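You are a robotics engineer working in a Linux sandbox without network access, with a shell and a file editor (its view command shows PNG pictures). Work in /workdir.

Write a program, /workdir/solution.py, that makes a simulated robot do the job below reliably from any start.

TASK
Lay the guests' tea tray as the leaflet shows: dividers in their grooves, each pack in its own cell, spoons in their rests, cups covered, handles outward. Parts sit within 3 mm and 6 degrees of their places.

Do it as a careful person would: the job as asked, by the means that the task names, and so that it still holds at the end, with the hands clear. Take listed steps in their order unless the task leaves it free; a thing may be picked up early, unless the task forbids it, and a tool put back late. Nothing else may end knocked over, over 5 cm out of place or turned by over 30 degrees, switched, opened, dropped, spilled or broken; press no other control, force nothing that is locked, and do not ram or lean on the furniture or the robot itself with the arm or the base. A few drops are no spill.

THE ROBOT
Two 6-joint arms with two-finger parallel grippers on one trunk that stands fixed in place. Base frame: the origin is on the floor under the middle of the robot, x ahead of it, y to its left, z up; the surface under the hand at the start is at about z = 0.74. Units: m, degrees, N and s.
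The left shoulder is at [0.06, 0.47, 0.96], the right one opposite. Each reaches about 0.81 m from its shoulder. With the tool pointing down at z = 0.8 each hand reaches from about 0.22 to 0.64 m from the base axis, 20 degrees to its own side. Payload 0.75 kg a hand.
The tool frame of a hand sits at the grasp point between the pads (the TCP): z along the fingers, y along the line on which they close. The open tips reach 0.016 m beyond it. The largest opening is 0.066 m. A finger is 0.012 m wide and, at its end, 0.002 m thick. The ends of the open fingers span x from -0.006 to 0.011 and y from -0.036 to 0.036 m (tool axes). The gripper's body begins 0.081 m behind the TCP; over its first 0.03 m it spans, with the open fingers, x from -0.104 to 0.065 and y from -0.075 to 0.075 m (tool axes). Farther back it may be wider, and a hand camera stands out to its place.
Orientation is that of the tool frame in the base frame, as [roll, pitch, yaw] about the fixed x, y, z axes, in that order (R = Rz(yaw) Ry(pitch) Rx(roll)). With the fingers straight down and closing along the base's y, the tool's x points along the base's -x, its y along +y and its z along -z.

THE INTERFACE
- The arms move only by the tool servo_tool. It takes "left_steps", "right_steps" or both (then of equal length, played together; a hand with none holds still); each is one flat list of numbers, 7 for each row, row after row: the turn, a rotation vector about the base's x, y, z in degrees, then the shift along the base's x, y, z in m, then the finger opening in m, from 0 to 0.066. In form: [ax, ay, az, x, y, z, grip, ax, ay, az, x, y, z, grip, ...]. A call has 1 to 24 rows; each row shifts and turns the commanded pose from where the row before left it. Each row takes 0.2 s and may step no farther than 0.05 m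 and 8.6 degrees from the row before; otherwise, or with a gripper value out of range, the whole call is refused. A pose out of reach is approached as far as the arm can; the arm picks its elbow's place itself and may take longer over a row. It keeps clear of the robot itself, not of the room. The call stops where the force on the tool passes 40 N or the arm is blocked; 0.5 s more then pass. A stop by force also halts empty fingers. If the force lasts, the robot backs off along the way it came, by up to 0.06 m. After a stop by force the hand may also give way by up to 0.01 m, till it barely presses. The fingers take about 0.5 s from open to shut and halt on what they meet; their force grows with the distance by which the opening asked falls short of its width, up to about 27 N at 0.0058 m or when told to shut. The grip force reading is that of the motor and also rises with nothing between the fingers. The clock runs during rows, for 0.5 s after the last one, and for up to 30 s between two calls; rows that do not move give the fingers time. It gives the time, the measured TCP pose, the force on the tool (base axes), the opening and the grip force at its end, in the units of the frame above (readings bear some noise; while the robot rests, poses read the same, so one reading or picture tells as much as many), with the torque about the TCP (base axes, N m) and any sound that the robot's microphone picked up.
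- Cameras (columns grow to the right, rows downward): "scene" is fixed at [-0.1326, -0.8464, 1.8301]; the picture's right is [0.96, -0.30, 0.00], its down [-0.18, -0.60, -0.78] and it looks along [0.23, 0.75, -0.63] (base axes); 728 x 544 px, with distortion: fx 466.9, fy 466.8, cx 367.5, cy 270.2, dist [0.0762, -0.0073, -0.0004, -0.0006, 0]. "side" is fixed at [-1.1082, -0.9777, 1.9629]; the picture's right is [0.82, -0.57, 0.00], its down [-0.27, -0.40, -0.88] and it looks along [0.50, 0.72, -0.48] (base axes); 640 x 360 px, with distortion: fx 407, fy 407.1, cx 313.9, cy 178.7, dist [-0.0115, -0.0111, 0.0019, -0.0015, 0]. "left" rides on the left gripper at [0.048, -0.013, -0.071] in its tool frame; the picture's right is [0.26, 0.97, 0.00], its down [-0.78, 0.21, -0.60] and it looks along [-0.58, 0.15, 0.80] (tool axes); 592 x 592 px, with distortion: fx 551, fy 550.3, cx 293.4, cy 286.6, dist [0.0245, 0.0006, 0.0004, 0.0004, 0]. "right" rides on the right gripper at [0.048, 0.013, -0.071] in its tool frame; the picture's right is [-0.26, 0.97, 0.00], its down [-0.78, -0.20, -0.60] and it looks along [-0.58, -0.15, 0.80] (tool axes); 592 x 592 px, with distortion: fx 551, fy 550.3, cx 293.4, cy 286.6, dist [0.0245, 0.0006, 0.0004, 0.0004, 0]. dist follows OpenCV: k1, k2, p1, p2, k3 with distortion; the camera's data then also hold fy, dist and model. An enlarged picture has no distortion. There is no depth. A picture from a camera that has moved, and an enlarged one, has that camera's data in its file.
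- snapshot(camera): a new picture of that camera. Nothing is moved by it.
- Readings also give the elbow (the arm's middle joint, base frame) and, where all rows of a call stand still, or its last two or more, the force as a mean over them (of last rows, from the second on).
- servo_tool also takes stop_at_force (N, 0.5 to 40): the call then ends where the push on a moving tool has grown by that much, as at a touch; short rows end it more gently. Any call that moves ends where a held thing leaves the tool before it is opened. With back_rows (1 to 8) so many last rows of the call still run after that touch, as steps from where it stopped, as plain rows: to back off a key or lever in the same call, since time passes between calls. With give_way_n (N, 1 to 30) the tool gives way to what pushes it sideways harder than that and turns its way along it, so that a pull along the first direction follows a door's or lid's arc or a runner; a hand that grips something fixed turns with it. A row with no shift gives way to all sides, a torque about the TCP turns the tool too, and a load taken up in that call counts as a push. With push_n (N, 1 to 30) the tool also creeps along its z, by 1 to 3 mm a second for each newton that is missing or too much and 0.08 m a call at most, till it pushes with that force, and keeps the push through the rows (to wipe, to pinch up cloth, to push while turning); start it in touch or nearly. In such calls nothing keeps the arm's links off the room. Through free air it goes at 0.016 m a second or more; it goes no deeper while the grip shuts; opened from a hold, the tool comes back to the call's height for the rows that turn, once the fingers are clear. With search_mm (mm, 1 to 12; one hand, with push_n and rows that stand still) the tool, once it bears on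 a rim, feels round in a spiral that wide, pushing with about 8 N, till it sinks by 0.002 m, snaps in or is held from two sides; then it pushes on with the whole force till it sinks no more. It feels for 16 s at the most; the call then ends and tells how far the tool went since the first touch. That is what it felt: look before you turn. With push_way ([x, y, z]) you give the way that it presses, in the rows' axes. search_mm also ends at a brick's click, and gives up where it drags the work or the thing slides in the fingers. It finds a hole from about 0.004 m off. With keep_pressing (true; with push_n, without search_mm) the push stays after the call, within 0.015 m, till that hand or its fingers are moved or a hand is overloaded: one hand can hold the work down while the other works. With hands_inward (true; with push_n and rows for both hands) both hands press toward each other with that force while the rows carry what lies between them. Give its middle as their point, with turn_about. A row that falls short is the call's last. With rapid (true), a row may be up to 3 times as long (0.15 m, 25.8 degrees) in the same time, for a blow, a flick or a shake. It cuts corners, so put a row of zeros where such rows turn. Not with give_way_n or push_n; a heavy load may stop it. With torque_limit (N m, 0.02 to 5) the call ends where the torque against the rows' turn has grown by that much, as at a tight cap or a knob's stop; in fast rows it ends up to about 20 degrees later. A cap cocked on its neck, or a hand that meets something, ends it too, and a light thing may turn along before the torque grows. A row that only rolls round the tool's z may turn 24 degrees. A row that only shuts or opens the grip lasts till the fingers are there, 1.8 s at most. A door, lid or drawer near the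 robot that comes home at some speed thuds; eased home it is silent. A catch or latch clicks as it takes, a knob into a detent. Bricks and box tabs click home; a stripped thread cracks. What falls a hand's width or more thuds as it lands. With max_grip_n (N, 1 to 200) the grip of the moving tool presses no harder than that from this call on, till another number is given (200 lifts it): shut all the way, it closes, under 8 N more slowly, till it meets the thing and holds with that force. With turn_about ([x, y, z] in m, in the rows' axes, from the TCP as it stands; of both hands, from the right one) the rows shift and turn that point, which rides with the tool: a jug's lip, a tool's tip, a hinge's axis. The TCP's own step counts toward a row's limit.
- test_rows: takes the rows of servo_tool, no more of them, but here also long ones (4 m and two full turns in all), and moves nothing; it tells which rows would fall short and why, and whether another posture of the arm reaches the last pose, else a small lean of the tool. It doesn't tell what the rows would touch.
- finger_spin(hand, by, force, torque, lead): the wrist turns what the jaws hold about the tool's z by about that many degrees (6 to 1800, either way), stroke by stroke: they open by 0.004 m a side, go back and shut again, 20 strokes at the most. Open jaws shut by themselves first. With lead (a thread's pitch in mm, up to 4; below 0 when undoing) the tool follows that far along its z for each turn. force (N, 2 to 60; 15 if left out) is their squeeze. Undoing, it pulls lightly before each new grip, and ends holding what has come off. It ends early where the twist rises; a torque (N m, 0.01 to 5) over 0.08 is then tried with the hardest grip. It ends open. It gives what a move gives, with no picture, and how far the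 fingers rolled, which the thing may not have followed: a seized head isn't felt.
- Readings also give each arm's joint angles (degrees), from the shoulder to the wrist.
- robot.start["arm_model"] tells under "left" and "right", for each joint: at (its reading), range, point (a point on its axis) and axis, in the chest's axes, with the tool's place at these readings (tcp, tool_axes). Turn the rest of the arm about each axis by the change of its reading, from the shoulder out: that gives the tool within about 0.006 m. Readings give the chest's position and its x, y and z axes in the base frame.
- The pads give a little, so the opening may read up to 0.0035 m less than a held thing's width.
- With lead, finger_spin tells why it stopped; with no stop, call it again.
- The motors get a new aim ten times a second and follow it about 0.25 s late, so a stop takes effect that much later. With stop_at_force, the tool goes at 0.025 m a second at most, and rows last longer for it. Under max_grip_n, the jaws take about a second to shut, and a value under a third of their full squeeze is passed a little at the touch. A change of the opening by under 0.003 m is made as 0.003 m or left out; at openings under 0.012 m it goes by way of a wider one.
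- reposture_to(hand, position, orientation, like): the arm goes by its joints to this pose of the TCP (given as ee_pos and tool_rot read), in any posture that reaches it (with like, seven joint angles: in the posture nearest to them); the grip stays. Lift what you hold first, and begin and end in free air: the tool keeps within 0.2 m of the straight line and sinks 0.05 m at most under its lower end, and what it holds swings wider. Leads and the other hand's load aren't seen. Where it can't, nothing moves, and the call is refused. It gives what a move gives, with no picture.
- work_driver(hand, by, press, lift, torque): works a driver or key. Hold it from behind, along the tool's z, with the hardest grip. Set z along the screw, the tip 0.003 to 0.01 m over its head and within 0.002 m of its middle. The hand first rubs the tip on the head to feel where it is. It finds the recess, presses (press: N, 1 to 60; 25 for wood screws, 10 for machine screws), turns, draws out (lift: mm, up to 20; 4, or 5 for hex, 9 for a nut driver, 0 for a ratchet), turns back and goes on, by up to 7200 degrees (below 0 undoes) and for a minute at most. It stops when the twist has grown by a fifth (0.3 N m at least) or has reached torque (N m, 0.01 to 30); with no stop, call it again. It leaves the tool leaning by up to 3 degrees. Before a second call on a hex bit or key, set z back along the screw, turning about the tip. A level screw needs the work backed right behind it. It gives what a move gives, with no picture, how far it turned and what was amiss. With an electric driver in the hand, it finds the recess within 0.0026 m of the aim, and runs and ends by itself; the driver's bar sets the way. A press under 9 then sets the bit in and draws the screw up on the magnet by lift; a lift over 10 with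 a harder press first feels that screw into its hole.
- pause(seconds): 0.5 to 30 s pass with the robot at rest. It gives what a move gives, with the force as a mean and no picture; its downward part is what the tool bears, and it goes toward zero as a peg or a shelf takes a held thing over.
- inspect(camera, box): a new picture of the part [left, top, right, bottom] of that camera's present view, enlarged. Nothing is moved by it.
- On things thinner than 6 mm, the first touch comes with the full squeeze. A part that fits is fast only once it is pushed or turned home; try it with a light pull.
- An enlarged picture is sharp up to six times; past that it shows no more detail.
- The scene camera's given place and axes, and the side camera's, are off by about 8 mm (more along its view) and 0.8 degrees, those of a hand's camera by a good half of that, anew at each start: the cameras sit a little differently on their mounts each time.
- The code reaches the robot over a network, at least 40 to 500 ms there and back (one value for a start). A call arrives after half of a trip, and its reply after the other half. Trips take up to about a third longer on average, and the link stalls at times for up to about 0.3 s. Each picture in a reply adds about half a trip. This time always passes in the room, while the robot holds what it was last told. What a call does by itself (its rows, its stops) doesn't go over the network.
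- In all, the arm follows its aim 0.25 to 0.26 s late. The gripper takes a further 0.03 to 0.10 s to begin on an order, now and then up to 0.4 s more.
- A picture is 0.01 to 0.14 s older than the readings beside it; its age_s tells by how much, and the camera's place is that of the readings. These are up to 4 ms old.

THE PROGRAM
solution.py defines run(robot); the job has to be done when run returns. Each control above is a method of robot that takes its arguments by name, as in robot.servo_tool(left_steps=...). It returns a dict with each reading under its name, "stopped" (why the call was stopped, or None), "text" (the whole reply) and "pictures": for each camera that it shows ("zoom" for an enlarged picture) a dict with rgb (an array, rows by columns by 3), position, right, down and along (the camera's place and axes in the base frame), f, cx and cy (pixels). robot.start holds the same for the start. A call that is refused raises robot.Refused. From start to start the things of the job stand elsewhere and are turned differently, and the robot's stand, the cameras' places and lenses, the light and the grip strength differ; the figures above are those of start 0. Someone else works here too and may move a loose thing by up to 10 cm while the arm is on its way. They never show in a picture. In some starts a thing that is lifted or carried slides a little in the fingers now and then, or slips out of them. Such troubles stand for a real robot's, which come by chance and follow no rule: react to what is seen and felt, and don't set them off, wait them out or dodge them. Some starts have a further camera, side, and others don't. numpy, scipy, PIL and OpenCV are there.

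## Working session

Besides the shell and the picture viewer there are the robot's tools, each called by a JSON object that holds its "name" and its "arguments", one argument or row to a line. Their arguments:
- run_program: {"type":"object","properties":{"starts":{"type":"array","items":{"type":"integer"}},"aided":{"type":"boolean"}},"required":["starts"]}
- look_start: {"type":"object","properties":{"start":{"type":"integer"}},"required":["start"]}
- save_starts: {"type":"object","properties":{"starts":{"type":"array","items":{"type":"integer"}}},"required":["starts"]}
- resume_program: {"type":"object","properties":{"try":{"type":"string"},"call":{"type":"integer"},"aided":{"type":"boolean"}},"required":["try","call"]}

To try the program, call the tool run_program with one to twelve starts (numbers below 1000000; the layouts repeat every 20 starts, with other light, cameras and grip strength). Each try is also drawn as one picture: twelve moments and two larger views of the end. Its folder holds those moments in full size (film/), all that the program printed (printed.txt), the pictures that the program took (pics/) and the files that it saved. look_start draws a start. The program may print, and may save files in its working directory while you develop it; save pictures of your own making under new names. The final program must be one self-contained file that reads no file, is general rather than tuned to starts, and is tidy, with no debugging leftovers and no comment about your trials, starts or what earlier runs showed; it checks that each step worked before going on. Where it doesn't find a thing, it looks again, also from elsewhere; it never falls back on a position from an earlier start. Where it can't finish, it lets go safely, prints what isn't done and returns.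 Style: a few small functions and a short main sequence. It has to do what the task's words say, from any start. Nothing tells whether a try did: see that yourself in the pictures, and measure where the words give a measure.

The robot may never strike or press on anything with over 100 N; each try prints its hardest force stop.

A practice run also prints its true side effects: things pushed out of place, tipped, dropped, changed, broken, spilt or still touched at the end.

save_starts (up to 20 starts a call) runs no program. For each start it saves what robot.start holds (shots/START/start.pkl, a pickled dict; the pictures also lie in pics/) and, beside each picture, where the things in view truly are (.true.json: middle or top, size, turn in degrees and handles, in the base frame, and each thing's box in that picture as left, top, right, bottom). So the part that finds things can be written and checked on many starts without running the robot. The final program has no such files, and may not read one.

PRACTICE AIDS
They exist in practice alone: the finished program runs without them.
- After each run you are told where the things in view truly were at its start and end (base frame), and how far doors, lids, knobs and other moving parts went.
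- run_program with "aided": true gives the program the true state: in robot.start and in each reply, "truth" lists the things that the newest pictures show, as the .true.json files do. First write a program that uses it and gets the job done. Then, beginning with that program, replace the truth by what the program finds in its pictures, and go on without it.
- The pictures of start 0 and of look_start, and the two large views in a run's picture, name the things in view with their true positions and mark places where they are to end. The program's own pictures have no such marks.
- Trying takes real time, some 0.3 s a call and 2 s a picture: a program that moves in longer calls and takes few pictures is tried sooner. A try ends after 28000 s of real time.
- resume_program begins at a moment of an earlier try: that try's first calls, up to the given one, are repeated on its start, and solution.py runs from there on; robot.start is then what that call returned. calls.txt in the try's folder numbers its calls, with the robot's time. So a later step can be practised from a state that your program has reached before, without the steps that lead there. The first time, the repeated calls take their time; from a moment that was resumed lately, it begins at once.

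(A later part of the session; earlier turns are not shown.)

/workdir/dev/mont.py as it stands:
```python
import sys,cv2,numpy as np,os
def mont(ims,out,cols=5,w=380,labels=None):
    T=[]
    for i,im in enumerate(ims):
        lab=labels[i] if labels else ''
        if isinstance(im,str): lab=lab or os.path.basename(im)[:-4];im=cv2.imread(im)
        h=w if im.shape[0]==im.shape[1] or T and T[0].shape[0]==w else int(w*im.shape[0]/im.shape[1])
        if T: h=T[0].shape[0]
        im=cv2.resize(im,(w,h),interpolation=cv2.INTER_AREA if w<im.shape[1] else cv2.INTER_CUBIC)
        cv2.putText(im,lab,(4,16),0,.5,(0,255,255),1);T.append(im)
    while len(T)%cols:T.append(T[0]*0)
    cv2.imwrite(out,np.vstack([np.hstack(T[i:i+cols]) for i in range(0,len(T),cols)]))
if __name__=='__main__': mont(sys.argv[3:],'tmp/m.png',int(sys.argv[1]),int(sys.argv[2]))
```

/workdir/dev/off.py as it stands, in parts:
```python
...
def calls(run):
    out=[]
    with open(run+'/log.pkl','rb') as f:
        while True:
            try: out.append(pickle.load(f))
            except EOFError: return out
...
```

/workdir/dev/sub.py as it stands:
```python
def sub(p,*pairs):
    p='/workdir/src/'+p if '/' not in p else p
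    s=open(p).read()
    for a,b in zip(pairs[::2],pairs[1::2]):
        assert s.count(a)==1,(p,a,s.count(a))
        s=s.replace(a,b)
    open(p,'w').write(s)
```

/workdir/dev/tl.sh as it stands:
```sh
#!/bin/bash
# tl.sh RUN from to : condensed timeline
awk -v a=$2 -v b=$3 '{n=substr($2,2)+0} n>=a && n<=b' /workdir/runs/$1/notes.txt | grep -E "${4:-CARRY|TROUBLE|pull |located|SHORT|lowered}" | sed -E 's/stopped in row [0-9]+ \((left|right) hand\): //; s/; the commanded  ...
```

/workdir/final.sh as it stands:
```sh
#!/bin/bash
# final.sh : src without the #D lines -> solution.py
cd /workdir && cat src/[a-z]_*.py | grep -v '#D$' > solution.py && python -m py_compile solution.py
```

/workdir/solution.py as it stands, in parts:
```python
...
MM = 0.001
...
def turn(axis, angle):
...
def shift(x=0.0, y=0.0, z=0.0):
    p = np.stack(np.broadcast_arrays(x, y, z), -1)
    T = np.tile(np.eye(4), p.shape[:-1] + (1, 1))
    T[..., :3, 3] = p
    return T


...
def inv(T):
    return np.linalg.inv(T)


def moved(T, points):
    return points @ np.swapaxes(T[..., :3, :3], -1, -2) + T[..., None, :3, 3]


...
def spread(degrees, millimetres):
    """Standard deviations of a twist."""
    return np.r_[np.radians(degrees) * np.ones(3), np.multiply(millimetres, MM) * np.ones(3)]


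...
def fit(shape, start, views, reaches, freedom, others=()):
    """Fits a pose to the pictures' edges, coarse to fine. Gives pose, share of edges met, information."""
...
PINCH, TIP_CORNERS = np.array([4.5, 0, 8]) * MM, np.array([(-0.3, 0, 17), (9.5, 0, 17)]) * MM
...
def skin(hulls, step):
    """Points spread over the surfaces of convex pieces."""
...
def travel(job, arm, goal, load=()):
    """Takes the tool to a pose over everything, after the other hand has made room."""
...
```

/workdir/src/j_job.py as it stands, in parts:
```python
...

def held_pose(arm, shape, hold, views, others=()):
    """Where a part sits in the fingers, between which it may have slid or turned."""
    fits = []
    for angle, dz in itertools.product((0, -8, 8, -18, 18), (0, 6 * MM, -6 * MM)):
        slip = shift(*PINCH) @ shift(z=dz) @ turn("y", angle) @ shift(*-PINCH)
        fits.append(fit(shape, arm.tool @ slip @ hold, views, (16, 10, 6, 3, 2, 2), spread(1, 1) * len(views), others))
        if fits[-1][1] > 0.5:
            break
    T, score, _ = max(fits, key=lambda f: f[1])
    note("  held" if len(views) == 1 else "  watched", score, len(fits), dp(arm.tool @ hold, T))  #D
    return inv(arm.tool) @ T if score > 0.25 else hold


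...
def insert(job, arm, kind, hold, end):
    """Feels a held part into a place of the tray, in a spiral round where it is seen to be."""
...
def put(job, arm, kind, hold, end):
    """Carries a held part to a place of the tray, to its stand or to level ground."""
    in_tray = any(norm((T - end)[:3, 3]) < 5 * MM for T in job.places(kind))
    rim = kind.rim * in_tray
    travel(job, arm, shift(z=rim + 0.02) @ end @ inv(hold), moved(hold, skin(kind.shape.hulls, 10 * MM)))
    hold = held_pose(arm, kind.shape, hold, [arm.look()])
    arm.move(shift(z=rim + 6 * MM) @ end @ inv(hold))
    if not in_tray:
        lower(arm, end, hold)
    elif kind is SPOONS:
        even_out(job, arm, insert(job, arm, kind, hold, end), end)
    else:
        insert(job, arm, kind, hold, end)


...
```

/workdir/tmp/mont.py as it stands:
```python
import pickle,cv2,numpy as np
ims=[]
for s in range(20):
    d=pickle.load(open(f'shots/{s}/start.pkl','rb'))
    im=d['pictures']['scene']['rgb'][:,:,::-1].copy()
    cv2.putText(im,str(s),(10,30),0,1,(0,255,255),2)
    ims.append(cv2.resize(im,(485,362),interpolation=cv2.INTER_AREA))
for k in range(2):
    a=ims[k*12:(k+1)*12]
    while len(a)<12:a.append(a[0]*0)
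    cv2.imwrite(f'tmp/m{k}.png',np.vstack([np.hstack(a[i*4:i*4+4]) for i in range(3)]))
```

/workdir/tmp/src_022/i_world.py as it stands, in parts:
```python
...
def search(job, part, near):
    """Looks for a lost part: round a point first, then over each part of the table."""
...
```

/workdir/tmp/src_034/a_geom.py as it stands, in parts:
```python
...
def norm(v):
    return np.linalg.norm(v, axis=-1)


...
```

View /workdir/runs/035_start61/film.png

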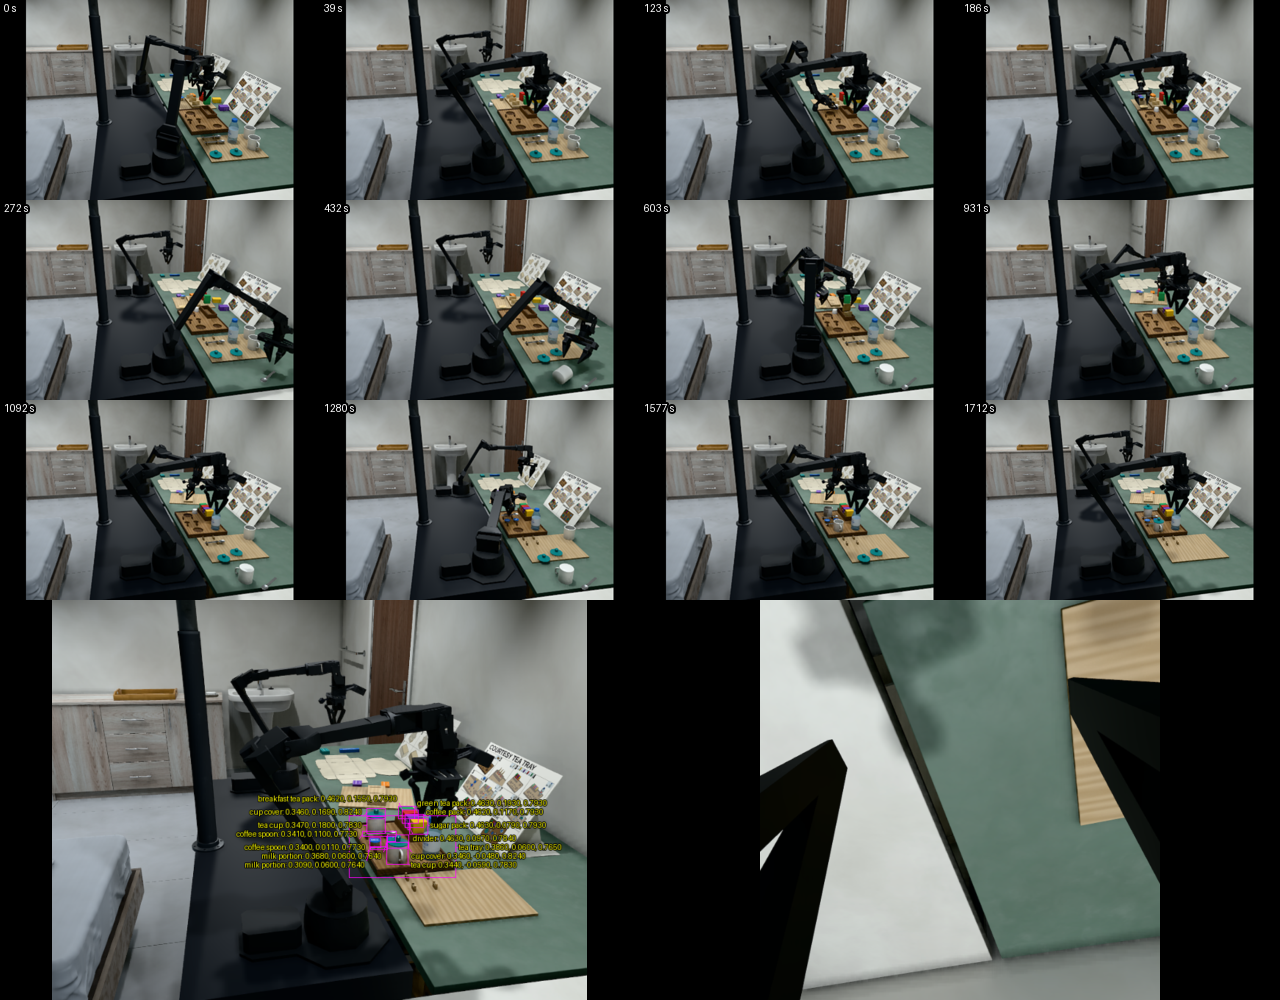

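```bash
cd /workdir && dev/tl.sh 035_start61 40 660 "fixture|DRAG|pressed|dragged|REVIEW|TROUBLE|CARRY|STAGE" 150 | head -70; python - <<'EOF'
import sys; sys.path.insert(0,'dev')
from off import *
C=[c for c in calls('runs/035_start61') if c[0]!='keep'];last=None
for i,(n,k,r) in enumerate(C[:640]):
    s=[t['centre'] for t in r.get('truth',[]) if t['name']=='green tea pack']
    if s and s!=last: print(i,n,list(k)[:1],s,r.get('left_ee_pos'),r.get('left_ft_force'));last=s
EOF
```

```text
#41 STAGE milk 14 16.23 180.00
#56 STAGED milk True
#56 REVIEW [0.42 0.23]
#68 fixture 0 [(0.66), (0.66)] mm[-0.1 -0.0 0.0] deg[-0.0 -0.0 0.0]
#68 fixture 1 [(0.68), (0.68)] mm[-0.0 -0.1 -0.1] deg[0.0 0.0 0.0]
#68 STAGE divider 4 22.86 90.00
#88 STAGED divider True
#88 DRAG divider left [ 0. 50. 0.] [347. 286. 749.85] 15.00
#94 pressed mm[-0.4 0.2 -1.0] deg[-0.1 0.0 -0.1] [-0.7 0.2 15.3]
#95 dragged mm[-5.3 -3.3 -2.9] deg[0.1 -0.9 0.5] [ 2.3 -4.9 5.4]
#97 REVIEW [0.35 0.29]
#109 fixture 0 [(0.69), (0.69)] mm[-0.2 -0.0 0.0] deg[0.0 -0.0 0.0]
#109 fixture 1 [(0.33), (0.66)] mm[-30.2 11.1 -0.1] deg[0.0 0.0 -5.6]
#128 STAGED spoon True
#128 DRAG spoon right [-25. -43.3 0. ] [ 512. -488. 741.] 0.00
#133 pressed mm[-0.9 0.3 1.1] deg[0.0 -0.1 0.1] [ 0.2 0.3 10.5]
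#134 dragged mm[-3.3 1.8 0.4] deg[-0.2 -0.8 -0.1] [ 5.4 0.3 -0.6]
#136 REVIEW [ 0.51 -0.49]
#156 STAGED cover True
#156 DRAG cover right [ 25. -43.3 0. ] [ 340.8 -305.32 749.04] 0.00
#161 pressed mm[-1.3 -1.1 1.8] deg[-0.0 0.0 0.1] [-1. -1.5 11.2]
#162 dragged mm[-5.3 3.6 1.6] deg[-0.1 -0.3 -0.5] [-4.6 0.9 7.3]
#164 REVIEW [ 0.34 -0.31]
#176 fixture 2 [(0.66), (0.67)] mm[1.5 0.5 0.1] deg[-0.0 0.0 0.4]
#176 STAGE cup 14 20.58 0.00
#190 STAGE cup 14 15.67 90.00
#208 STAGE cup 14 6.81 180.00
#226 STAGED cup True
#226 REVIEW [ 0.4 -0.49]
#249 REVIEW [0.38 0.06]
#259 fixture 0 [(0.72), (0.72)] mm[0.1 0.8 0.1] deg[-0.0 -0.0 -0.2]
#259 CARRY divider left 1.13 [0.45 0.36] 0.73 [0.45 0.1 ] 0.00 lean [0.73 0. ] 56.50 
#281 CARRY divider left 1.11 [0.46 0.44] 0.20 [0.45 0.14] 0.00 lean [0.2 0. ] 56.50 
#332 CARRY divider left 8.87 [0.35 0.38] 89.63 [0.45 0.18] 0.00 lean [33.63 56. ] 56.50 press
#361 REVIEW [0.38 0.06]
#371 fixture 0 [(0.73), (0.73)] mm[-0.0 0.0 0.1] deg[-0.0 -0.0 -0.0]
#371 CARRY sugar left 12.22 [0.62 0.43] 89.43 [0.43 0.04] 90.00 lean [14.57 14. ] 48 
#389 TROUBLE ('sugar',) it does not stand where it was put
#389 REVIEW [0.43 0.04]
#397 fixture 0 [(0.73), (0.73)] mm[0.0 0.1 0.2] deg[0.0 -0.0 0.0]
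#397 CARRY sugar right 5.78 [0.43 0.03] 89.93 [0.45 0.08] 0.00 lean [41.93 48. ] 48 
#428 CARRY coffee left 12.68 [0.61 0.27] 89.86 [0.34 0.49] 90.00 lean [22.14 22. ] 48 
#449 CARRY coffee left 5.63 [0.34 0.49] 90.00 [0.45 0.12] 0.00 lean [42. 48.] 48 
#479 CARRY breakfast tea left 0.60 [0.56 0.48] 0.30 [0.45 0.16] 0.00 lean [0.3 0. ] 48 
#484 TROUBLE ('breakfast tea',) it is not where it was
#484 REVIEW [0.56 0.48]
#496 fixture 1 [(0.03), (0.68)] mm[-84.1 -18.9 0.0] deg[0.0 0.0 -11.7]
#496 CARRY breakfast tea left 1.01 [0.56 0.54] 0.86 [0.45 0.16] 0.00 lean [0.86 0. ] 48 
#524 CARRY green tea left 0.69 [0.54 0.46] 0.49 [0.45 0.2 ] 0.00 lean [0.49 0. ] 48 
#554 REVIEW [0.38 0.06]
#564 fixture 0 [(0.71), (0.71)] mm[0.1 -0.1 0.1] deg[0.0 -0.0 -0.0]
#564 CARRY bottle right 0.65 [ 0.48 -0.2 ] 0.13 [ 0.45 -0.05] 0.00 lean [7.98 8. ] 52.20 
#596 REVIEW [0.38 0.06]
#606 fixture 0 [(0.71), (0.71)] mm[-0.1 0.0 -0.0] deg[0.0 -0.0 0.0]
#606 CARRY milk left 23.75 [0.4 0.2] 178.76 [0.51 0.43] 80.00 lean [51.83 48. ] 32.50 
#624 CARRY milk left 1.42 [0.41 0.62] 0.64 [0.36 0.06] 0.00 lean [0.64 0. ] 34.50 
#650 CARRY milk left 6.55 [0.51 0.43] 80.00 [0.3 0.06] 0.00 lean [40. 40.] 34.50 
0 start [] [[0.563, 0.37, 0.781]] [0.37, 0.1925, 0.9834] [0.6, 1.2, 0.4]
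85 servo_tool ['left_steps'] [[0.563, 0.369, 0.781]] [0.3596, 0.3373, 0.7592] [-8.2, 5.9, 21.2]
95 servo_tool ['left_steps'] [[0.571, 0.389, 0.781]] [0.3654, 0.3359, 0.7658] [2.3, -4.9, 5.4]
342 servo_tool ['left_steps'] [[0.574, 0.391, 0.781]] [0.3524, 0.318, 0.757] [-3.3, 1.3, 9.1]
443 servo_tool ['left_steps'] [[0.549, 0.455, 0.781]] [0.3491, 0.4407, 0.7905] [0.6, -2.3, 7.5]
533 servo_tool ['left_steps'] [[0.548, 0.455, 0.781]] [0.5501, 0.4603, 0.8037] [0.0, -0.4, 5.3]
534 servo_tool ['left_steps'] [[0.507, 0.271, 0.834]] [0.5102, 0.2654, 0.8582] [0.9, -0.3, -3.4]
535 servo_tool ['left_steps'] [[0.462, 0.191, 0.861]] [0.4609, 0.1812, 0.8845] [-0.8, 0.1, 1.4]
536 snapshot ['camera'] [[0.462, 0.191, 0.86]] None None
537 servo_tool ['left_steps'] [[0.463, 0.191, 0.848]] [0.4619, 0.1811, 0.8718] [0.6, 0.1, 1.5]
538 servo_tool ['right_steps'] [[0.462, 0.192, 0.846]] [0.4612, 0.1822, 0.8696] [0.3, -0.1, 1.0]
540 servo_tool ['right_steps'] [[0.462, 0.192, 0.845]] [0.4608, 0.1823, 0.8687] [-0.4, 0.2, 0.6]
542 servo_tool ['left_steps'] [[0.464, 0.193, 0.844]] [0.4635, 0.1824, 0.8674] [-3.4, 2.8, -0.3]
544 servo_tool ['left_steps'] [[0.464, 0.192, 0.843]] [0.4632, 0.181, 0.8655] [-4.7, 3.0, -0.2]
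545 servo_tool ['left_steps'] [[0.464, 0.192, 0.839]] [0.4627, 0.1812, 0.8615] [-1.0, 0.4, 1.2]
546 servo_tool ['left_steps'] [[0.463, 0.192, 0.836]] [0.4624, 0.1814, 0.8592] [0.7, 0.1, 2.5]
547 servo_tool ['left_steps'] [[0.463, 0.192, 0.828]] [0.4622, 0.1813, 0.8512] [1.2, 0.8, 1.5]
548 servo_tool ['left_steps'] [[0.463, 0.191, 0.82]] [0.4621, 0.1809, 0.8424] [-0.2, 0.6, 1.3]
549 servo_tool ['left_steps'] [[0.464, 0.192, 0.811]] [0.4628, 0.1817, 0.8336] [0.5, -0.3, 0.8]
550 servo_tool ['left_steps'] [[0.464, 0.191, 0.802]] [0.4628, 0.181, 0.8247] [0.3, -0.3, 0.6]
551 servo_tool ['left_steps'] [[0.464, 0.192, 0.794]] [0.4627, 0.1815, 0.8166] [0.4, -0.4, 2.3]
552 servo_tool ['left_steps'] [[0.463, 0.192, 0.793]] [0.4629, 0.182, 0.8161] [-0.7, -0.2, 1.9]
```

```bash
cd /workdir && dev/tl.sh 035_start61 428 452 "." 150; sed -n 436,448p runs/035_start61/calls.txt | cut -c1-260; python - <<'EOF'
import sys; sys.path.insert(0,'dev')
from off import *
C=[c for c in calls('runs/035_start61') if c[0]!='keep']
for i in range(436,449):
    n,k,r=C[i];print(i,n,r.get('time_s'),r.get('left_ee_pos'),r.get('left_ft_force'),r.get('left_width'),[ (t['centre'],t['tilt']) for t in r['truth'] if t['name'] in('coffee pack','green tea pack')],[l for l in r['text'].splitlines() if 'sound' in l or 'hear' in l])
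print(np.array(C[443][1]['left_steps']).reshape(-1,7))
EOF
```

```text
#428 confirm sugar 0.69 57 mm[-2.4 0.9 -0.1] deg[0.0 0.1 -0.0]
#428 off sugar [0. 0. 0.] 0.00
#428 CARRY coffee left 12.68 [0.61 0.27] 89.86 [0.34 0.49] 90.00 lean [22.14 22. ] 48 
#432 confirm coffee 0.69 47 mm[0.2 0.1 -0.5] deg[-0.0 0.1 -0.1]
#437 trim 3 [-1.04 -3.37 0.83] [-0.05 -0.3 0.16]
#438 confirm coffee 0.70 51 mm[-0.2 0.1 0.1] deg[0.0 -0.0 -0.2]
#441 trim 2 [-0.56 -0.7 0.38] [-0.05 0.1 0.09]
#442 gripped 46.20 mm[-2.0 0.1 -2.0] deg[-0.1 -0.1 -0.1]
#444 held 0.55 11 mm[21.1 -0.7 3.7] deg[-0.0 -18.1 -0.5]
#446 lower mm[2.8 -1.2 0.1] deg[0.0 -0.1 -0.4] [-1.8 -0.5 6.1]
#449 confirm coffee 0.57 39 mm[0.1 -1.4 -2.2] deg[-0.1 0.4 0.2]
#449 CARRY coffee left 5.63 [0.34 0.49] 90.00 [0.45 0.12] 0.00 lean [42. 48.] 48 
#451 confirm coffee 0.70 45 mm[0.2 -1.6 -2.8] deg[-0.0 0.3 0.0]
436 824.4 s servo_tool
437 825.3 s servo_tool
438 825.6 s snapshot
439 827.2 s servo_tool
440 828.1 s servo_tool
441 829.0 s servo_tool
442 830.4 s servo_tool
443 835.8 s servo_tool
444 835.9 s snapshot
445 838.3 s servo_tool
446 839.6 s servo_tool
447 840.5 s servo_tool
448 842.2 s servo_tool
436 servo_tool 824.4 [0.6573, 0.2528, 0.7958] [3.3, -2.0, -3.5] 0.0592 [([0.574, 0.391, 0.781], 0), ([0.651, 0.257, 0.756], 90)] []
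437 servo_tool 825.3 [0.6575, 0.253, 0.7963] [2.9, -1.7, -3.3] 0.0592 [([0.574, 0.391, 0.781], 0), ([0.651, 0.257, 0.756], 90)] []
438 snapshot None None None None [([0.574, 0.391, 0.781], 0), ([0.651, 0.257, 0.756], 90)] []
439 servo_tool 827.2 [0.6689, 0.253, 0.7732] [-6.9, 1.8, 1.6] 0.0592 [([0.574, 0.391, 0.781], 0), ([0.651, 0.257, 0.756], 90)] []
440 servo_tool 828.1 [0.6684, 0.2532, 0.7698] [-7.3, 3.1, 1.5] 0.0592 [([0.574, 0.391, 0.781], 0), ([0.651, 0.257, 0.756], 90)] []
441 servo_tool 829.0 [0.6684, 0.2521, 0.7689] [1.7, -0.8, 1.7] 0.0592 [([0.574, 0.391, 0.781], 0), ([0.651, 0.257, 0.756], 90)] []
442 servo_tool 830.4 [0.6672, 0.2528, 0.7665] [0.4, -0.9, 2.5] 0.0462 [([0.574, 0.391, 0.781], 0), ([0.651, 0.256, 0.756], 90)] []
443 servo_tool 835.8 [0.3491, 0.4407, 0.7905] [0.6, -2.3, 7.5] 0.0466 [([0.549, 0.455, 0.781], 0), ([0.35, 0.451, 0.775], 67)] []
444 snapshot None None None None [([0.549, 0.455, 0.781], 0), ([0.35, 0.451, 0.775], 67)] []
445 servo_tool 838.3 [0.3468, 0.4348, 0.7829] [2.5, 0.9, -1.4] 0.0462 [([0.549, 0.455, 0.781], 0), ([0.346, 0.456, 0.772], 85)] []
446 servo_tool 839.6 [0.3456, 0.4342, 0.7734] [-1.8, -0.5, 6.1] 0.0466 [([0.549, 0.455, 0.781], 0), ([0.345, 0.455, 0.764], 90)] []
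447 servo_tool 840.5 [0.3452, 0.4341, 0.7724] [-1.9, 0.1, 1.5] 0.0595 [([0.549, 0.455, 0.781], 0), ([0.345, 0.455, 0.764], 90)] []
448 servo_tool 842.2 [0.3467, 0.4376, 0.8442] [0.5, 0.6, -2.3] 0.0595 [([0.549, 0.455, 0.781], 0), ([0.345, 0.455, 0.764], 90)] []
[[-0.4   -0.6   -0.     0.    -0.001  0.013  0.   ]
 [-0.    -0.    -0.1   -0.    -0.     0.012  0.   ]
 [-0.3   -0.8    0.     0.003 -0.001  0.024  0.   ]
 [-0.    -0.    -0.    -0.001  0.     0.012  0.   ]
 [ 0.1    0.4   -0.2   -0.003 -0.001 -0.005  0.   ]
 [ 1.     0.9   -2.5   -0.01   0.    -0.001  0.   ]
 [ 1.7    1.7   -5.2   -0.021 -0.    -0.013  0.   ]
 [ 1.3    1.5   -5.4   -0.023 -0.    -0.005  0.   ]
 [ 1.1    1.4   -5.4   -0.024  0.001 -0.001  0.   ]
 [ 0.8    1.2   -5.5   -0.025  0.004  0.001  0.   ]
 [ 0.6    1.3   -5.6   -0.026  0.007  0.014  0.   ]
 [ 0.1    0.4   -5.7   -0.024  0.008  0.003  0.   ]
 [ 0.     0.4   -5.7   -0.024  0.011 -0.009  0.   ]
 [-0.1    0.1   -5.7   -0.023  0.015  0.001  0.   ]
 [-0.3   -0.2   -5.7   -0.022  0.019  0.001  0.   ]
 [-0.5   -0.5   -5.7   -0.021  0.022  0.001  0.   ]
 [-0.5   -0.5   -5.6   -0.021  0.025 -0.002  0.   ]
 [-0.7   -0.9   -5.6   -0.02   0.026 -0.002  0.   ]
 [-0.4   -0.    -4.    -0.017  0.022 -0.016  0.   ]
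 [-0.6   -1.3   -4.6   -0.016  0.024 -0.01   0.   ]
 [-0.4   -1.6   -2.3   -0.006  0.011  0.005  0.   ]
 [ 0.1    0.9   -0.    -0.     0.    -0.007  0.   ]
 [-0.    -0.    -0.    -0.    -0.    -0.002  0.   ]]
```

```bash
cd /workdir && python - <<'EOF'
import glob,re,numpy as np
tot=0
for f in sorted(glob.glob('runs/03[1-5]_start*/notes.txt')):
    cur=''
    for l in open(f):
        if 'CARRY' in l or 'STAGE' in l: cur=l.strip()[:110]
        m=re.search(r'#(\d+) +held ([\d.]+) (\d+) mm\[(.*)\] deg\[(.*)\]',l)
        if m:
            tot+=1;mm=np.array(m[4].split(),float);d=np.array(m[5].split(),float)
            if float(m[2])>0.3 and (np.linalg.norm(d)>6 or np.linalg.norm(mm)>6): print(f[5:16],m[1],m[2],mm,d,re.sub(r' +',' ',cur)[10:])
print(tot)
EOF
```

```text
031_start25 501 0.48 [ 1.1  1.6 -5.7] [0.1 0.1 0.2] ARRY spoon right 2.11 [ 0.42 -0.2 ] 2.07 [0.41 0.06] 0.00 lean [15.62 16. ] 9
031_start28 440 0.48 [ 0.8  1.3 -5.6] [7.8 0.2 0.5] ARRY spoon right 2.30 [ 0.38 -0.19] 1.77 [0.35 0.08] 12.00 lean [ 7.6 14.39] 9
031_start28 495 0.48 [ 0.9  0.8 -5.9] [ 0.1  0.1 -0.1] ARRY spoon right 1.51 [ 0.37 -0.25] 0.46 [ 0.36 -0.02] 0.00 lean [7.54 8. ] 9
031_start28 815 0.38 [ 4.9 -4.8  1.2] [-4.8 -5.4 -0.4] ARRY cup right 0.67 [ 0.56 -0.21] 0.18 [ 0.37 -0.08] 0.00 lean [7.87 8. ] 60
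032_start19 548 0.50 [ 0.5  0.4 -0.3] [ 7.5  0.  -0.9] ARRY spoon right 3.66 [ 0.44 -0.17] 10.81 [0.39 0.1 ] 12.00 lean [18.78 19.91] 9
032_start26 432 0.47 [-1.4  3.2 -3. ] [ 7.5  0.1 -1. ] ARRY spoon left 5.75 [ 0.35 -0.1 ] 1.79 [0.33 0.19] 0.00 lean [31.1 32. ] 9
032_start26 527 0.47 [-1.5  0.3 -4.3] [ 7.8  0.1 -0.8] ARRY spoon left 1.00 [0.33 0.18] 4.94 [0.33 0.19] 0.00 lean [4.94 0. ] 9
032_start35 544 0.36 [28.   0.4 -0.9] [  0.4 -19.8   0. ] ARRY bottle right 0.66 [ 0.48 -0.22] 0.06 [ 0.46 -0.05] 0.00 lean [7.97 8. ] 52.20
032_start52 243 0.50 [8.8 0.  6.1] [ 0.  -8.3 -0.7] ARRY divider left 5.51 [0.41 0.53] 20.79 [0.43 0.1 ] 0.00 lean [34.22 24. ] 56.50
032_start52 648 0.57 [-3.  -0.3 -5.3] [0.  2.6 0.2] CARRY divider left 4.11 [0.44 0.54] 0.85 [0.45 0.17] 0.00 lean [23.16 24. ] 56.50
032_start52 959 0.43 [-5.7  0.  -0.4] [ 0.5  8.  -0. ] CARRY divider right 8.53 [0.32 0.02] 90.00 [0.43 0.1 ] 0.00 lean [42. 48.] 56.50 press
033_start34 503 0.41 [-10.6   2.8   5.2] [ 2.2  8.3 -0. ] ARRY cup right 4.44 [ 0.58 -0.34] 0.23 [0.36 0.17] 0.00 lean [40.15 40. ] 60
033_start40 627 0.48 [ 1.3 -1.4 -4.4] [ 8.  -0.   1.1] ARRY spoon right 3.68 [ 0.38 -0.16] 0.79 [0.47 0.03] 12.00 lean [16.51 19.91] 9
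033_start40 684 0.47 [ 1.5 -0.8 -7.4] [-7.9 -0.1 -0.8] ARRY spoon left 1.20 [0.47 0.13] 4.44 [0.47 0.13] 0.00 lean [4.44 0. ] 9
033_start42 500 0.54 [-0.3 -0.5 -6.2] [ 0.1  0.2 -0.8] ARRY spoon left 1.95 [0.38 0.08] 0.00 [0.39 0.18] 0.00 lean [0. 0.] 9
033_start43 284 0.65 [ 1.4 -0.1 -6. ] [ 0.1 -0.7  0.2] ARRY coffee left 1.88 [0.57 0.31] 0.06 [0.49 0.02] 0.00 lean [15.95 16. ] 48
033_start43 569 0.49 [-0.3  1.2  1.6] [ 7.8  0.2 -0.7] ARRY spoon left 6.46 [ 0.28 -0.09] 0.00 [0.38 0.15] 0.00 lean [8. 8.] 9 press
033_start44 448 0.46 [1.5 0.3 0.1] [ 8.  -0.   0.6] ARRY spoon right 5.03 [ 0.41 -0.14] 2.42 [0.39 0.13] 24.00 lean [16.15 28.58] 9
033_start44 482 0.52 [ 0.   0.8 -6.3] [0.2 0.2 0.1] ARRY spoon right 1.82 [ 0.41 -0.19] 2.59 [0.4 0.03] 0.00 lean [8.21 8. ] 9
033_start45 459 0.61 [ 1.6  2.  -4.7] [8.2 0.2 0.9] ARRY spoon right 1.89 [ 0.43 -0.14] 0.91 [0.46 0. ] 0.00 lean [15.1 16. ] 9
033_start69 550 0.50 [0.3 3.2 5.5] [-0.5 -0.   0.2] ARRY spoon left 4.39 [ 0.32 -0.11] 0.00 [0.4 0.14] 0.00 lean [16. 16.] 9 press
033_start72 464 0.46 [ 0.   0.8 -6.1] [0.1 0.2 0. ] ARRY spoon right 4.68 [ 0.34 -0.11] 1.17 [0.33 0.15] 24.00 lean [ 7.03 25.22] 9
034_start41 618 0.47 [-2.3  0.4 -5.6] [0.1 0.  0.6] ARRY spoon right 3.54 [ 0.38 -0.14] 2.11 [0.33 0.12] 12.00 lean [14.29 19.91] 9
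034_start63 508 0.47 [ 0.2  0.8 -6.2] [7.6 0.1 1. ] ARRY spoon right 15.69 [ 0.37 -0.15] 2.33 [ 0.42 -0.14] 0.00 lean [2.33 0. ] 9 press
034_start63 571 0.53 [ 0.5  0.7 -6.1] [ 7.6 -0.1  1.2] ARRY spoon right 16.05 [ 0.37 -0.2 ] 1.98 [ 0.42 -0.14] 0.00 lean [1.98 0. ] 9 press
034_start89 127 0.71 [ 5.7  0.  -0.6] [ 0.2 -8.8  0.8] ARRY divider left 8.28 [0.51 0.27] 1.59 [0.56 0. ] 0.00 lean [38.42 40. ] 56.50
034_start89 309 0.49 [-2.6  0.  -1.2] [-0.3  0.3  8.1] ARRY divider left 29.91 [0.56 0. ] 89.93 [0.36 0.05] 90.00 lean [43.21 10. ] 48.00 press
034_start89 378 0.70 [-2.7 -0.2 -5.7] [0.1 1.1 0.1] ARRY divider left 3.96 [0.52 0.43] 0.74 [0.52 0.01] 0.00 lean [23.28 24. ] 56.50
034_start89 849 0.48 [0.3 0.7 0.3] [ 7.9 -0.   0.4] CARRY spoon right 11.50 [ 0.44 -0.28] 0.98 [ 0.33 -0.11] 0.00 lean [0.98 0. ] 9 press
034_start89 1068 0.58 [-0.4  3.1 -5.2] [ 0.1  0.1 -0.2]  CARRY spoon left 6.95 [ 0.4 -0.12] 6.82 [0.5 0.13] 0.00 lean [25.75 24. ] 9 press
034_start92 623 0.51 [-0.4 -0.8 -0.1] [-8.  -0.1 -0. ] ARRY spoon left 3.63 [0.32 0.02] 0.23 [0.32 0.05] 0.00 lean [0.23 0. ] 9 press
035_start56 155 0.51 [ 1.1 -0.7  5.5] [-8.2  0.2  0.1] TAGED divider True
035_start56 639 0.48 [ 0.1  0.3 -4.8] [8.1 0.1 0.8] CARRY spoon right 2.44 [ 0.36 -0.21] 0.59 [0.31 0.1 ] 12.00 lean [ 0.59 12. ] 9
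035_start56 670 0.50 [ 0.   0.1 -6.1] [-0.  -0.2  0.4] CARRY spoon right 3.43 [ 0.54 -0.47] 1.08 [0.32 0. ] 0.00 lean [1.08 0. ] 9 press
035_start61 384 0.53 [ 2.3  0.2 -1.4] [-0.2 -7.6  0. ] ARRY sugar left 12.22 [0.62 0.43] 89.43 [0.43 0.04] 90.00 lean [14.57 14. ] 48
035_start61 444 0.55 [21.1 -0.7  3.7] [ -0.  -18.1  -0.5] ARRY coffee left 12.68 [0.61 0.27] 89.86 [0.34 0.49] 90.00 lean [22.14 22. ] 48
035_start61 749 0.51 [-0.2 -1.6 -5.9] [ 0.1 -0.1  0.3] CARRY spoon right 3.37 [ 0.49 -0.53] 0.70 [0.33 0.01] 0.00 lean [0.7 0. ] 9 press
035_start62 197 0.36 [-3.8  3.9 -0.2] [ 5.2  5.  -0.1] TAGE cup 12 15.64 90.00
035_start62 446 0.67 [ 2.6  0.6 -9.6] [-0.1 -1.1 -0.2] ARRY breakfast tea left 0.82 [0.55 0.56] 0.44 [0.51 0.21] 0.00 lean [0.44 0. ] 48
035_start62 789 0.42 [ 1.5  0.6 -5.9] [-0.5  0.1  0.2] CARRY cup left 0.95 [0.38 0.02] 0.00 [0.39 0.23] 0.00 lean [8. 8.] 60
035_start78 596 0.48 [-20.6   0.1   1.1] [-0.1 19.4  0.4] CARRY breakfast tea left 11.78 [0.61 0.49] 89.87 [0.42 0.42] 90.00 lean [6.13 6. ] 48
035_start78 733 0.49 [-7.6 -0.3  2.3] [ 0.   7.8 -0. ] CARRY milk left 20.37 [0.42 0.15] 179.46 [0.31 0.14] 80.00 lean [52.45 48. ] 34.50
677
```

```bash
cd /workdir && python - <<'EOF'
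import glob,re,numpy as np
for f in sorted(glob.glob('runs/0[23]*_start*/notes.txt')):
    if int(f[5:8])<29: continue
    cur='';g=''
    for l in open(f):
        if 'CARRY' in l or 'STAGE' in l: cur=re.sub(r' +',' ',l.strip())
        if 'gripped' in l: g=l.split('gripped')[1].strip()
        m=re.search(r'#(\d+) +held ([\d.]+) (\d+) mm\[(.*)\] deg\[(.*)\]',l)
        c=re.search(r'CARRY (green tea|breakfast tea|coffee|sugar) (\w+) [\d.]+ \[.*?\] ([\d.]+) \[.*?\] ([\d.]+)',cur)
        if m and c and float(c[3])>45: print(f[5:16],m[1],m[2],'[%s] [%s]'%(m[4],m[5]),cur.split('CARRY')[1][:95],g[:5])
EOF
dev/tl.sh 035_start78 580 604 "." 150
```

```text
029_start29 938 0.59 [0.9 -0.2 -0.4] [0.0 0.4 0.0]  coffee right 11.77 [ 0.39 -0.03] 89.76 [ 0.47 -0.37] 90.00 lean [1.77 2. ] 48 46.30
029_start29 940 0.58 [0.1 -0.0 -0.0] [0.0 -0.1 -0.0]  coffee right 11.77 [ 0.39 -0.03] 89.76 [ 0.47 -0.37] 90.00 lean [1.77 2. ] 48 46.30
029_start29 957 0.64 [1.2 -0.1 -0.7] [0.1 -0.9 0.4]  coffee right 6.45 [ 0.47 -0.37] 89.80 [ 0.54 -0.06] 0.00 lean [41.8 48. ] 48 46.30
029_start29 959 0.65 [0.1 -0.0 -0.0] [-0.0 -0.1 0.1]  coffee right 6.45 [ 0.47 -0.37] 89.80 [ 0.54 -0.06] 0.00 lean [41.8 48. ] 48 46.30
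029_start30 373 0.53 [0.2 0.4 -0.1] [0.0 -0.1 0.3]  green tea left 12.23 [0.63 0.27] 89.66 [0.35 0.23] 90.00 lean [22.34 22. ] 48 46.20
029_start30 375 0.52 [0.1 0.0 -0.1] [-0.1 -0.1 0.1]  green tea left 12.23 [0.63 0.27] 89.66 [0.35 0.23] 90.00 lean [22.34 22. ] 48 46.20
029_start30 390 0.60 [-9.6 0.4 -3.3] [0.0 10.1 0.5]  green tea left 5.76 [0.35 0.23] 90.52 [0.48 0.1 ] 0.00 lean [42.52 48. ] 48 46.20
029_start30 392 0.67 [0.1 -0.2 1.3] [0.4 0.3 -0.0]  green tea left 5.76 [0.35 0.23] 90.52 [0.48 0.1 ] 0.00 lean [42.52 48. ] 48 46.20
029_start30 401 0.66 [-0.0 -0.1 -0.1] [-0.3 0.0 0.0]  green tea left 5.76 [0.35 0.23] 90.52 [0.48 0.1 ] 0.00 lean [42.52 48. ] 48 46.20
029_start32 342 0.60 [0.3 0.5 0.5] [0.3 -0.2 -0.1]  breakfast tea left 13.01 [0.58 0.58] 89.82 [0.34 0.41] 90.00 lean [14.19 14. ] 48 46.40
029_start32 344 0.59 [0.1 -0.0 0.0] [-0.0 0.0 -0.0]  breakfast tea left 13.01 [0.58 0.58] 89.82 [0.34 0.41] 90.00 lean [14.19 14. ] 48 46.40
029_start32 358 0.52 [0.6 0.4 1.5] [0.1 0.6 -0.2]  breakfast tea left 6.06 [0.34 0.41] 90.28 [0.44 0.16] 0.00 lean [34.28 56. ] 48 46.40
029_start32 360 0.55 [0.2 0.2 0.1] [0.3 -0.2 -0.1]  breakfast tea left 6.06 [0.34 0.41] 90.28 [0.44 0.16] 0.00 lean [34.28 56. ] 48 46.40
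032_start21 218 0.49 [-5.3 0.1 -1.8] [-0.0 0.4 -0.0]  sugar left 11.12 [0.62 0.43] 89.58 [0.42 0.04] 90.00 lean [14.44 14. ] 48 46.40
032_start21 235 0.74 [0.1 -0.6 -0.4] [-0.1 -0.2 -0.4]  sugar right 5.53 [0.42 0.04] 90.00 [0.45 0.08] 0.00 lean [42. 48.] 48 46.40
032_start21 271 0.54 [0.1 -0.4 0.3] [0.0 0.1 0.3]  coffee left 12.85 [0.61 0.27] 89.94 [ 0.38 -0. ] 90.00 lean [22.06 22. ] 48 46.40
032_start21 289 0.68 [0.1 -1.1 -1.1] [-0.4 -0.0 -0.7]  coffee right 6.97 [ 0.38 -0. ] 90.00 [0.45 0.12] 0.00 lean [34. 56.] 48 46.40
032_start33 376 0.58 [0.3 -0.5 0.1] [-0.4 0.2 0.0]  breakfast tea left 5.79 [0.41 0.45] 90.15 [0.45 0.17] 0.00 lean [42.15 48. ] 48 46.40
032_start35 404 0.60 [-0.4 0.8 0.9] [0.0 0.2 -0.1]  breakfast tea left 18.55 [0.53 0.44] 90.07 [0.33 0.29] 90.00 lean [2.08 2. ] 32 30.60
032_start35 424 0.74 [-0.1 -0.2 -0.2] [-0.0 -0.4 0.1]  breakfast tea left 11.82 [0.33 0.29] 90.00 [0.34 0.3 ] 0.00 lean [42. 48.] 32 30.60
033_start72 270 0.63 [0.2 1.6 -0.7] [1.0 -0.3 0.2]  breakfast tea left 12.62 [0.64 0.51] 89.88 [0.41 0.09] 90.00 lean [14.12 14. ] 48 46.40
033_start72 285 0.62 [0.3 -0.3 0.6] [-0.1 0.5 -0.1]  breakfast tea left 6.25 [0.41 0.09] 90.00 [0.45 0.2 ] 0.00 lean [50. 40.] 48 46.40
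034_start41 229 0.61 [1.1 -0.5 0.7] [-0.0 -0.2 -0.3]  sugar left 11.15 [0.62 0.43] 89.86 [0.4 0.03] 90.00 lean [14.14 14. ] 48 46.40
034_start41 251 0.69 [-0.8 -1.6 0.4] [-0.3 0.0 -0.9]  sugar right 5.67 [0.4 0.03] 90.00 [0.46 0.09] 0.00 lean [42. 48.] 48 46.40
034_start41 291 0.49 [0.3 -1.7 -0.4] [-0.4 0.6 -0.0]  coffee left 12.90 [0.61 0.27] 89.88 [0.37 0.34] 90.00 lean [22.13 22. ] 48 46.40
034_start41 308 0.73 [0.3 0.1 -0.1] [0.9 -0.3 0.2]  coffee left 6.59 [0.37 0.34] 90.00 [0.46 0.12] 0.00 lean [34. 56.] 48 46.40
034_start58 301 0.64 [1.1 -0.6 1.2] [-0.2 -0.3 -0.3]  breakfast tea left 12.43 [0.61 0.49] 89.78 [0.31 0.24] 90.00 lean [6.22 6. ] 48 46.40
034_start58 319 0.75 [-0.3 -1.5 -1.3] [-0.6 -0.1 0.7]  breakfast tea left 6.30 [0.31 0.24] 90.00 [0.49 0.12] 0.00 lean [42. 48.] 48 46.40
034_start92 336 0.50 [-0.2 -1.3 0.2] [0.3 -0.0 -0.2]  breakfast tea left 13.22 [0.58 0.58] 89.84 [0.45 0.06] 90.00 lean [6.16 6. ] 48 46.40
034_start92 356 0.77 [0.5 -0.1 -1.0] [-0.3 -0.1 0.4]  breakfast tea left 6.33 [0.45 0.06] 90.00 [0.44 0.2 ] 0.00 lean [42. 48.] 48 46.40
035_start61 384 0.53 [2.3 0.2 -1.4] [-0.2 -7.6 0.0]  sugar left 12.22 [0.62 0.43] 89.43 [0.43 0.04] 90.00 lean [14.57 14. ] 48 46.20
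035_start61 410 0.74 [0.3 -0.6 -0.6] [-0.1 0.3 -0.4]  sugar right 5.78 [0.43 0.03] 89.93 [0.45 0.08] 0.00 lean [41.93 48. ] 48 46.20
035_start61 444 0.55 [21.1 -0.7 3.7] [-0.0 -18.1 -0.5]  coffee left 12.68 [0.61 0.27] 89.86 [0.34 0.49] 90.00 lean [22.14 22. ] 48 46.20
035_start61 459 0.66 [1.6 -0.7 -0.4] [0.0 -0.3 -0.3]  coffee left 5.63 [0.34 0.49] 90.00 [0.45 0.12] 0.00 lean [42. 48.] 48 46.20
035_start78 596 0.48 [-20.6 0.1 1.1] [-0.1 19.4 0.4]  breakfast tea left 11.78 [0.61 0.49] 89.87 [0.42 0.42] 90.00 lean [6.13 6. ] 48 46.50
035_start78 614 0.68 [1.5 -0.5 0.1] [-0.5 0.1 -0.2]  breakfast tea left 6.10 [0.42 0.42] 90.00 [0.48 0.12] 0.00 lean [42. 48.] 48 46.50
#581 confirm breakfast tea 0.70 40 mm[-0.3 1.7 0.7] deg[-0.2 -0.2 0.0]
#586 trim 3 [-0.72 -3.39 0.06] [ 0.05 -0.28 0.31]
#587 confirm breakfast tea 0.74 47 mm[-1.3 -1.7 0.2] deg[0.2 -0.2 -0.1]
#592 trim 3 [-0.01 -0.05 -1.26] [-0.02 -0.14 0.25]
#593 gripped 46.50 mm[0.8 0.3 0.2] deg[-0.2 0.1 -0.2]
#596 held 0.48 15 mm[-20.6 0.1 1.1] deg[-0.1 19.4 0.4]
#598 lower mm[-2.3 0.2 -1.0] deg[-0.5 -0.0 -0.1] [-6.5 3.1 15.2]
#599 lower mm[-1.9 0.3 -1.0] deg[-0.7 -0.1 0.3] [-1.9 3. 20.2]
#602 confirm breakfast tea 0.74 51 mm[-0.1 0.2 4.3] deg[-0.9 -0.4 -0.2]
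#602 CARRY breakfast tea left 6.10 [0.42 0.42] 90.00 [0.48 0.12] 0.00 lean [42. 48.] 48 
#604 confirm breakfast tea 0.77 65 mm[0.2 1.2 4.6] deg[-0.8 -0.0 0.1]
```

```bash
cd /workdir
cat > tmp/ed.py <<'EOF'
import sys; sys.path.insert(0,'dev')
from sub import sub
sub('src/j_job.py','''def held_pose(arm, shape, hold, views, others=()):''','''def swung(angle):
    """A turn of a held part between the pads."""
    return shift(*PINCH) @ turn("y", angle) @ shift(*-PINCH)


def held_pose(arm, shape, hold, views, others=()):''','''        slip = shift(*PINCH) @ shift(z=dz) @ turn("y", angle) @ shift(*-PINCH)
        fits.append(fit(shape, arm.tool @ slip @ hold, views, (16, 10, 6, 3, 2, 2), spread(1, 1) * len(views), others))
''','''        T = arm.tool @ shift(z=dz) @ swung(angle) @ hold
        fits.append(fit(shape, T, views, (16, 10, 6, 3, 2, 2), spread(1, 1) * len(views), others))
''','''    travel(job, arm, shift(z=rim + 0.02) @ end @ inv(hold), moved(hold, skin(kind.shape.hulls, 10 * MM)))
''','''    load = np.vstack(moved(swung([-25, 0, 25]) @ hold, skin(kind.shape.hulls, 10 * MM)))
    travel(job, arm, shift(z=rim + 0.02) @ end @ inv(hold), load)
''')
EOF
python tmp/ed.py; ./final.sh; awk 'length>120{print FILENAME": "FNR": "$0}' solution.py; python - <<'EOF'
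import sys; sys.path.insert(0,'dev')
from off import *
for run,a,b,name in(('035_start78',590,600,'breakfast tea pack'),('035_start61',380,388,'sugar pack')):
  C=[c for c in calls('runs/'+run) if c[0]!='keep']
  for i in range(a,b):
    n,k,r=C[i];print(i,n,r.get('left_ee_pos'),r.get('left_ft_force'),[ (t['centre'],t['tilt']) for t in r['truth'] if t['name'] in(name,'green tea pack')])
EOF
```

```text
solution.py: 1246:             later = with_crowding(np.minimum(*[reach_cost(arm, after) for arm in arms]) + grip.cost, after, grip, terrain)
solution.py: 1757:             arm.follow([arm.solve(shift(*np.linspace(0 * pull, pull, 4).T) @ shift(z=-3 * MM) @ tool)], 0.2, touching=True)
590 servo_tool [0.6304, 0.5319, 0.7629] [0.7, 0.0, 0.6] [([0.592, 0.307, 0.781], 0), ([0.619, 0.518, 0.756], 90)]
591 servo_tool [0.6307, 0.5321, 0.7641] [1.3, 0.1, -3.3] [([0.592, 0.307, 0.781], 0), ([0.619, 0.518, 0.756], 90)]
592 servo_tool [0.6323, 0.532, 0.7649] [0.0, -0.3, 0.6] [([0.592, 0.307, 0.781], 0), ([0.619, 0.518, 0.756], 90)]
593 servo_tool [0.6334, 0.5326, 0.7663] [-2.7, -0.2, 0.1] [([0.592, 0.307, 0.781], 0), ([0.62, 0.518, 0.757], 90)]
594 servo_tool [0.5041, 0.4104, 0.8101] [6.0, -0.2, -2.3] [([0.592, 0.307, 0.781], 0), ([0.492, 0.428, 0.803], 94)]
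595 servo_tool [0.3851, 0.3727, 0.792] [0.2, -0.1, 1.4] [([0.592, 0.307, 0.781], 0), ([0.396, 0.39, 0.783], 90)]
596 snapshot None None [([0.592, 0.307, 0.781], 0), ([0.396, 0.39, 0.783], 90)]
597 servo_tool [0.3835, 0.371, 0.7777] [-4.0, 0.2, 4.4] [([0.592, 0.307, 0.781], 0), ([0.394, 0.388, 0.767], 85)]
598 servo_tool [0.384, 0.3699, 0.7735] [-6.5, 3.1, 15.2] [([0.592, 0.307, 0.781], 0), ([0.394, 0.387, 0.764], 90)]
599 servo_tool [0.3842, 0.3696, 0.7732] [-1.9, 3.0, 20.2] [([0.592, 0.307, 0.781], 0), ([0.395, 0.386, 0.764], 90)]
380 servo_tool [0.6916, 0.4121, 0.7672] [1.0, -1.0, 1.6] [([0.574, 0.391, 0.781], 0), ([0.665, 0.416, 0.756], 90)]
381 servo_tool [0.6898, 0.4125, 0.7653] [-7.1, 1.1, 2.3] [([0.574, 0.391, 0.781], 0), ([0.664, 0.416, 0.756], 90)]
382 servo_tool [0.4323, -0.0287, 0.8283] [2.5, -3.8, 0.3] [([0.574, 0.391, 0.781], 0), ([0.434, 0.004, 0.818], 91)]
383 servo_tool [0.4335, -0.0299, 0.8047] [0.1, 0.2, 1.0] [([0.574, 0.391, 0.781], 0), ([0.435, 0.002, 0.794], 90)]
384 snapshot None None [([0.574, 0.391, 0.781], 0), ([0.435, 0.002, 0.794], 90)]
385 servo_tool [0.4328, -0.0328, 0.7861] [-5.1, 6.6, 1.4] [([0.574, 0.391, 0.781], 0), ([0.434, 0.002, 0.781], 98)]
386 servo_tool [0.4355, -0.0379, 0.7875] [-1.5, 1.4, 2.3] [([0.574, 0.391, 0.781], 0), ([0.437, -0.003, 0.781], 97)]
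387 servo_tool [0.437, -0.0397, 0.7984] [-10.9, 14.3, 4.7] [([0.574, 0.391, 0.781], 0), ([0.438, -0.002, 0.776], 90)]
```

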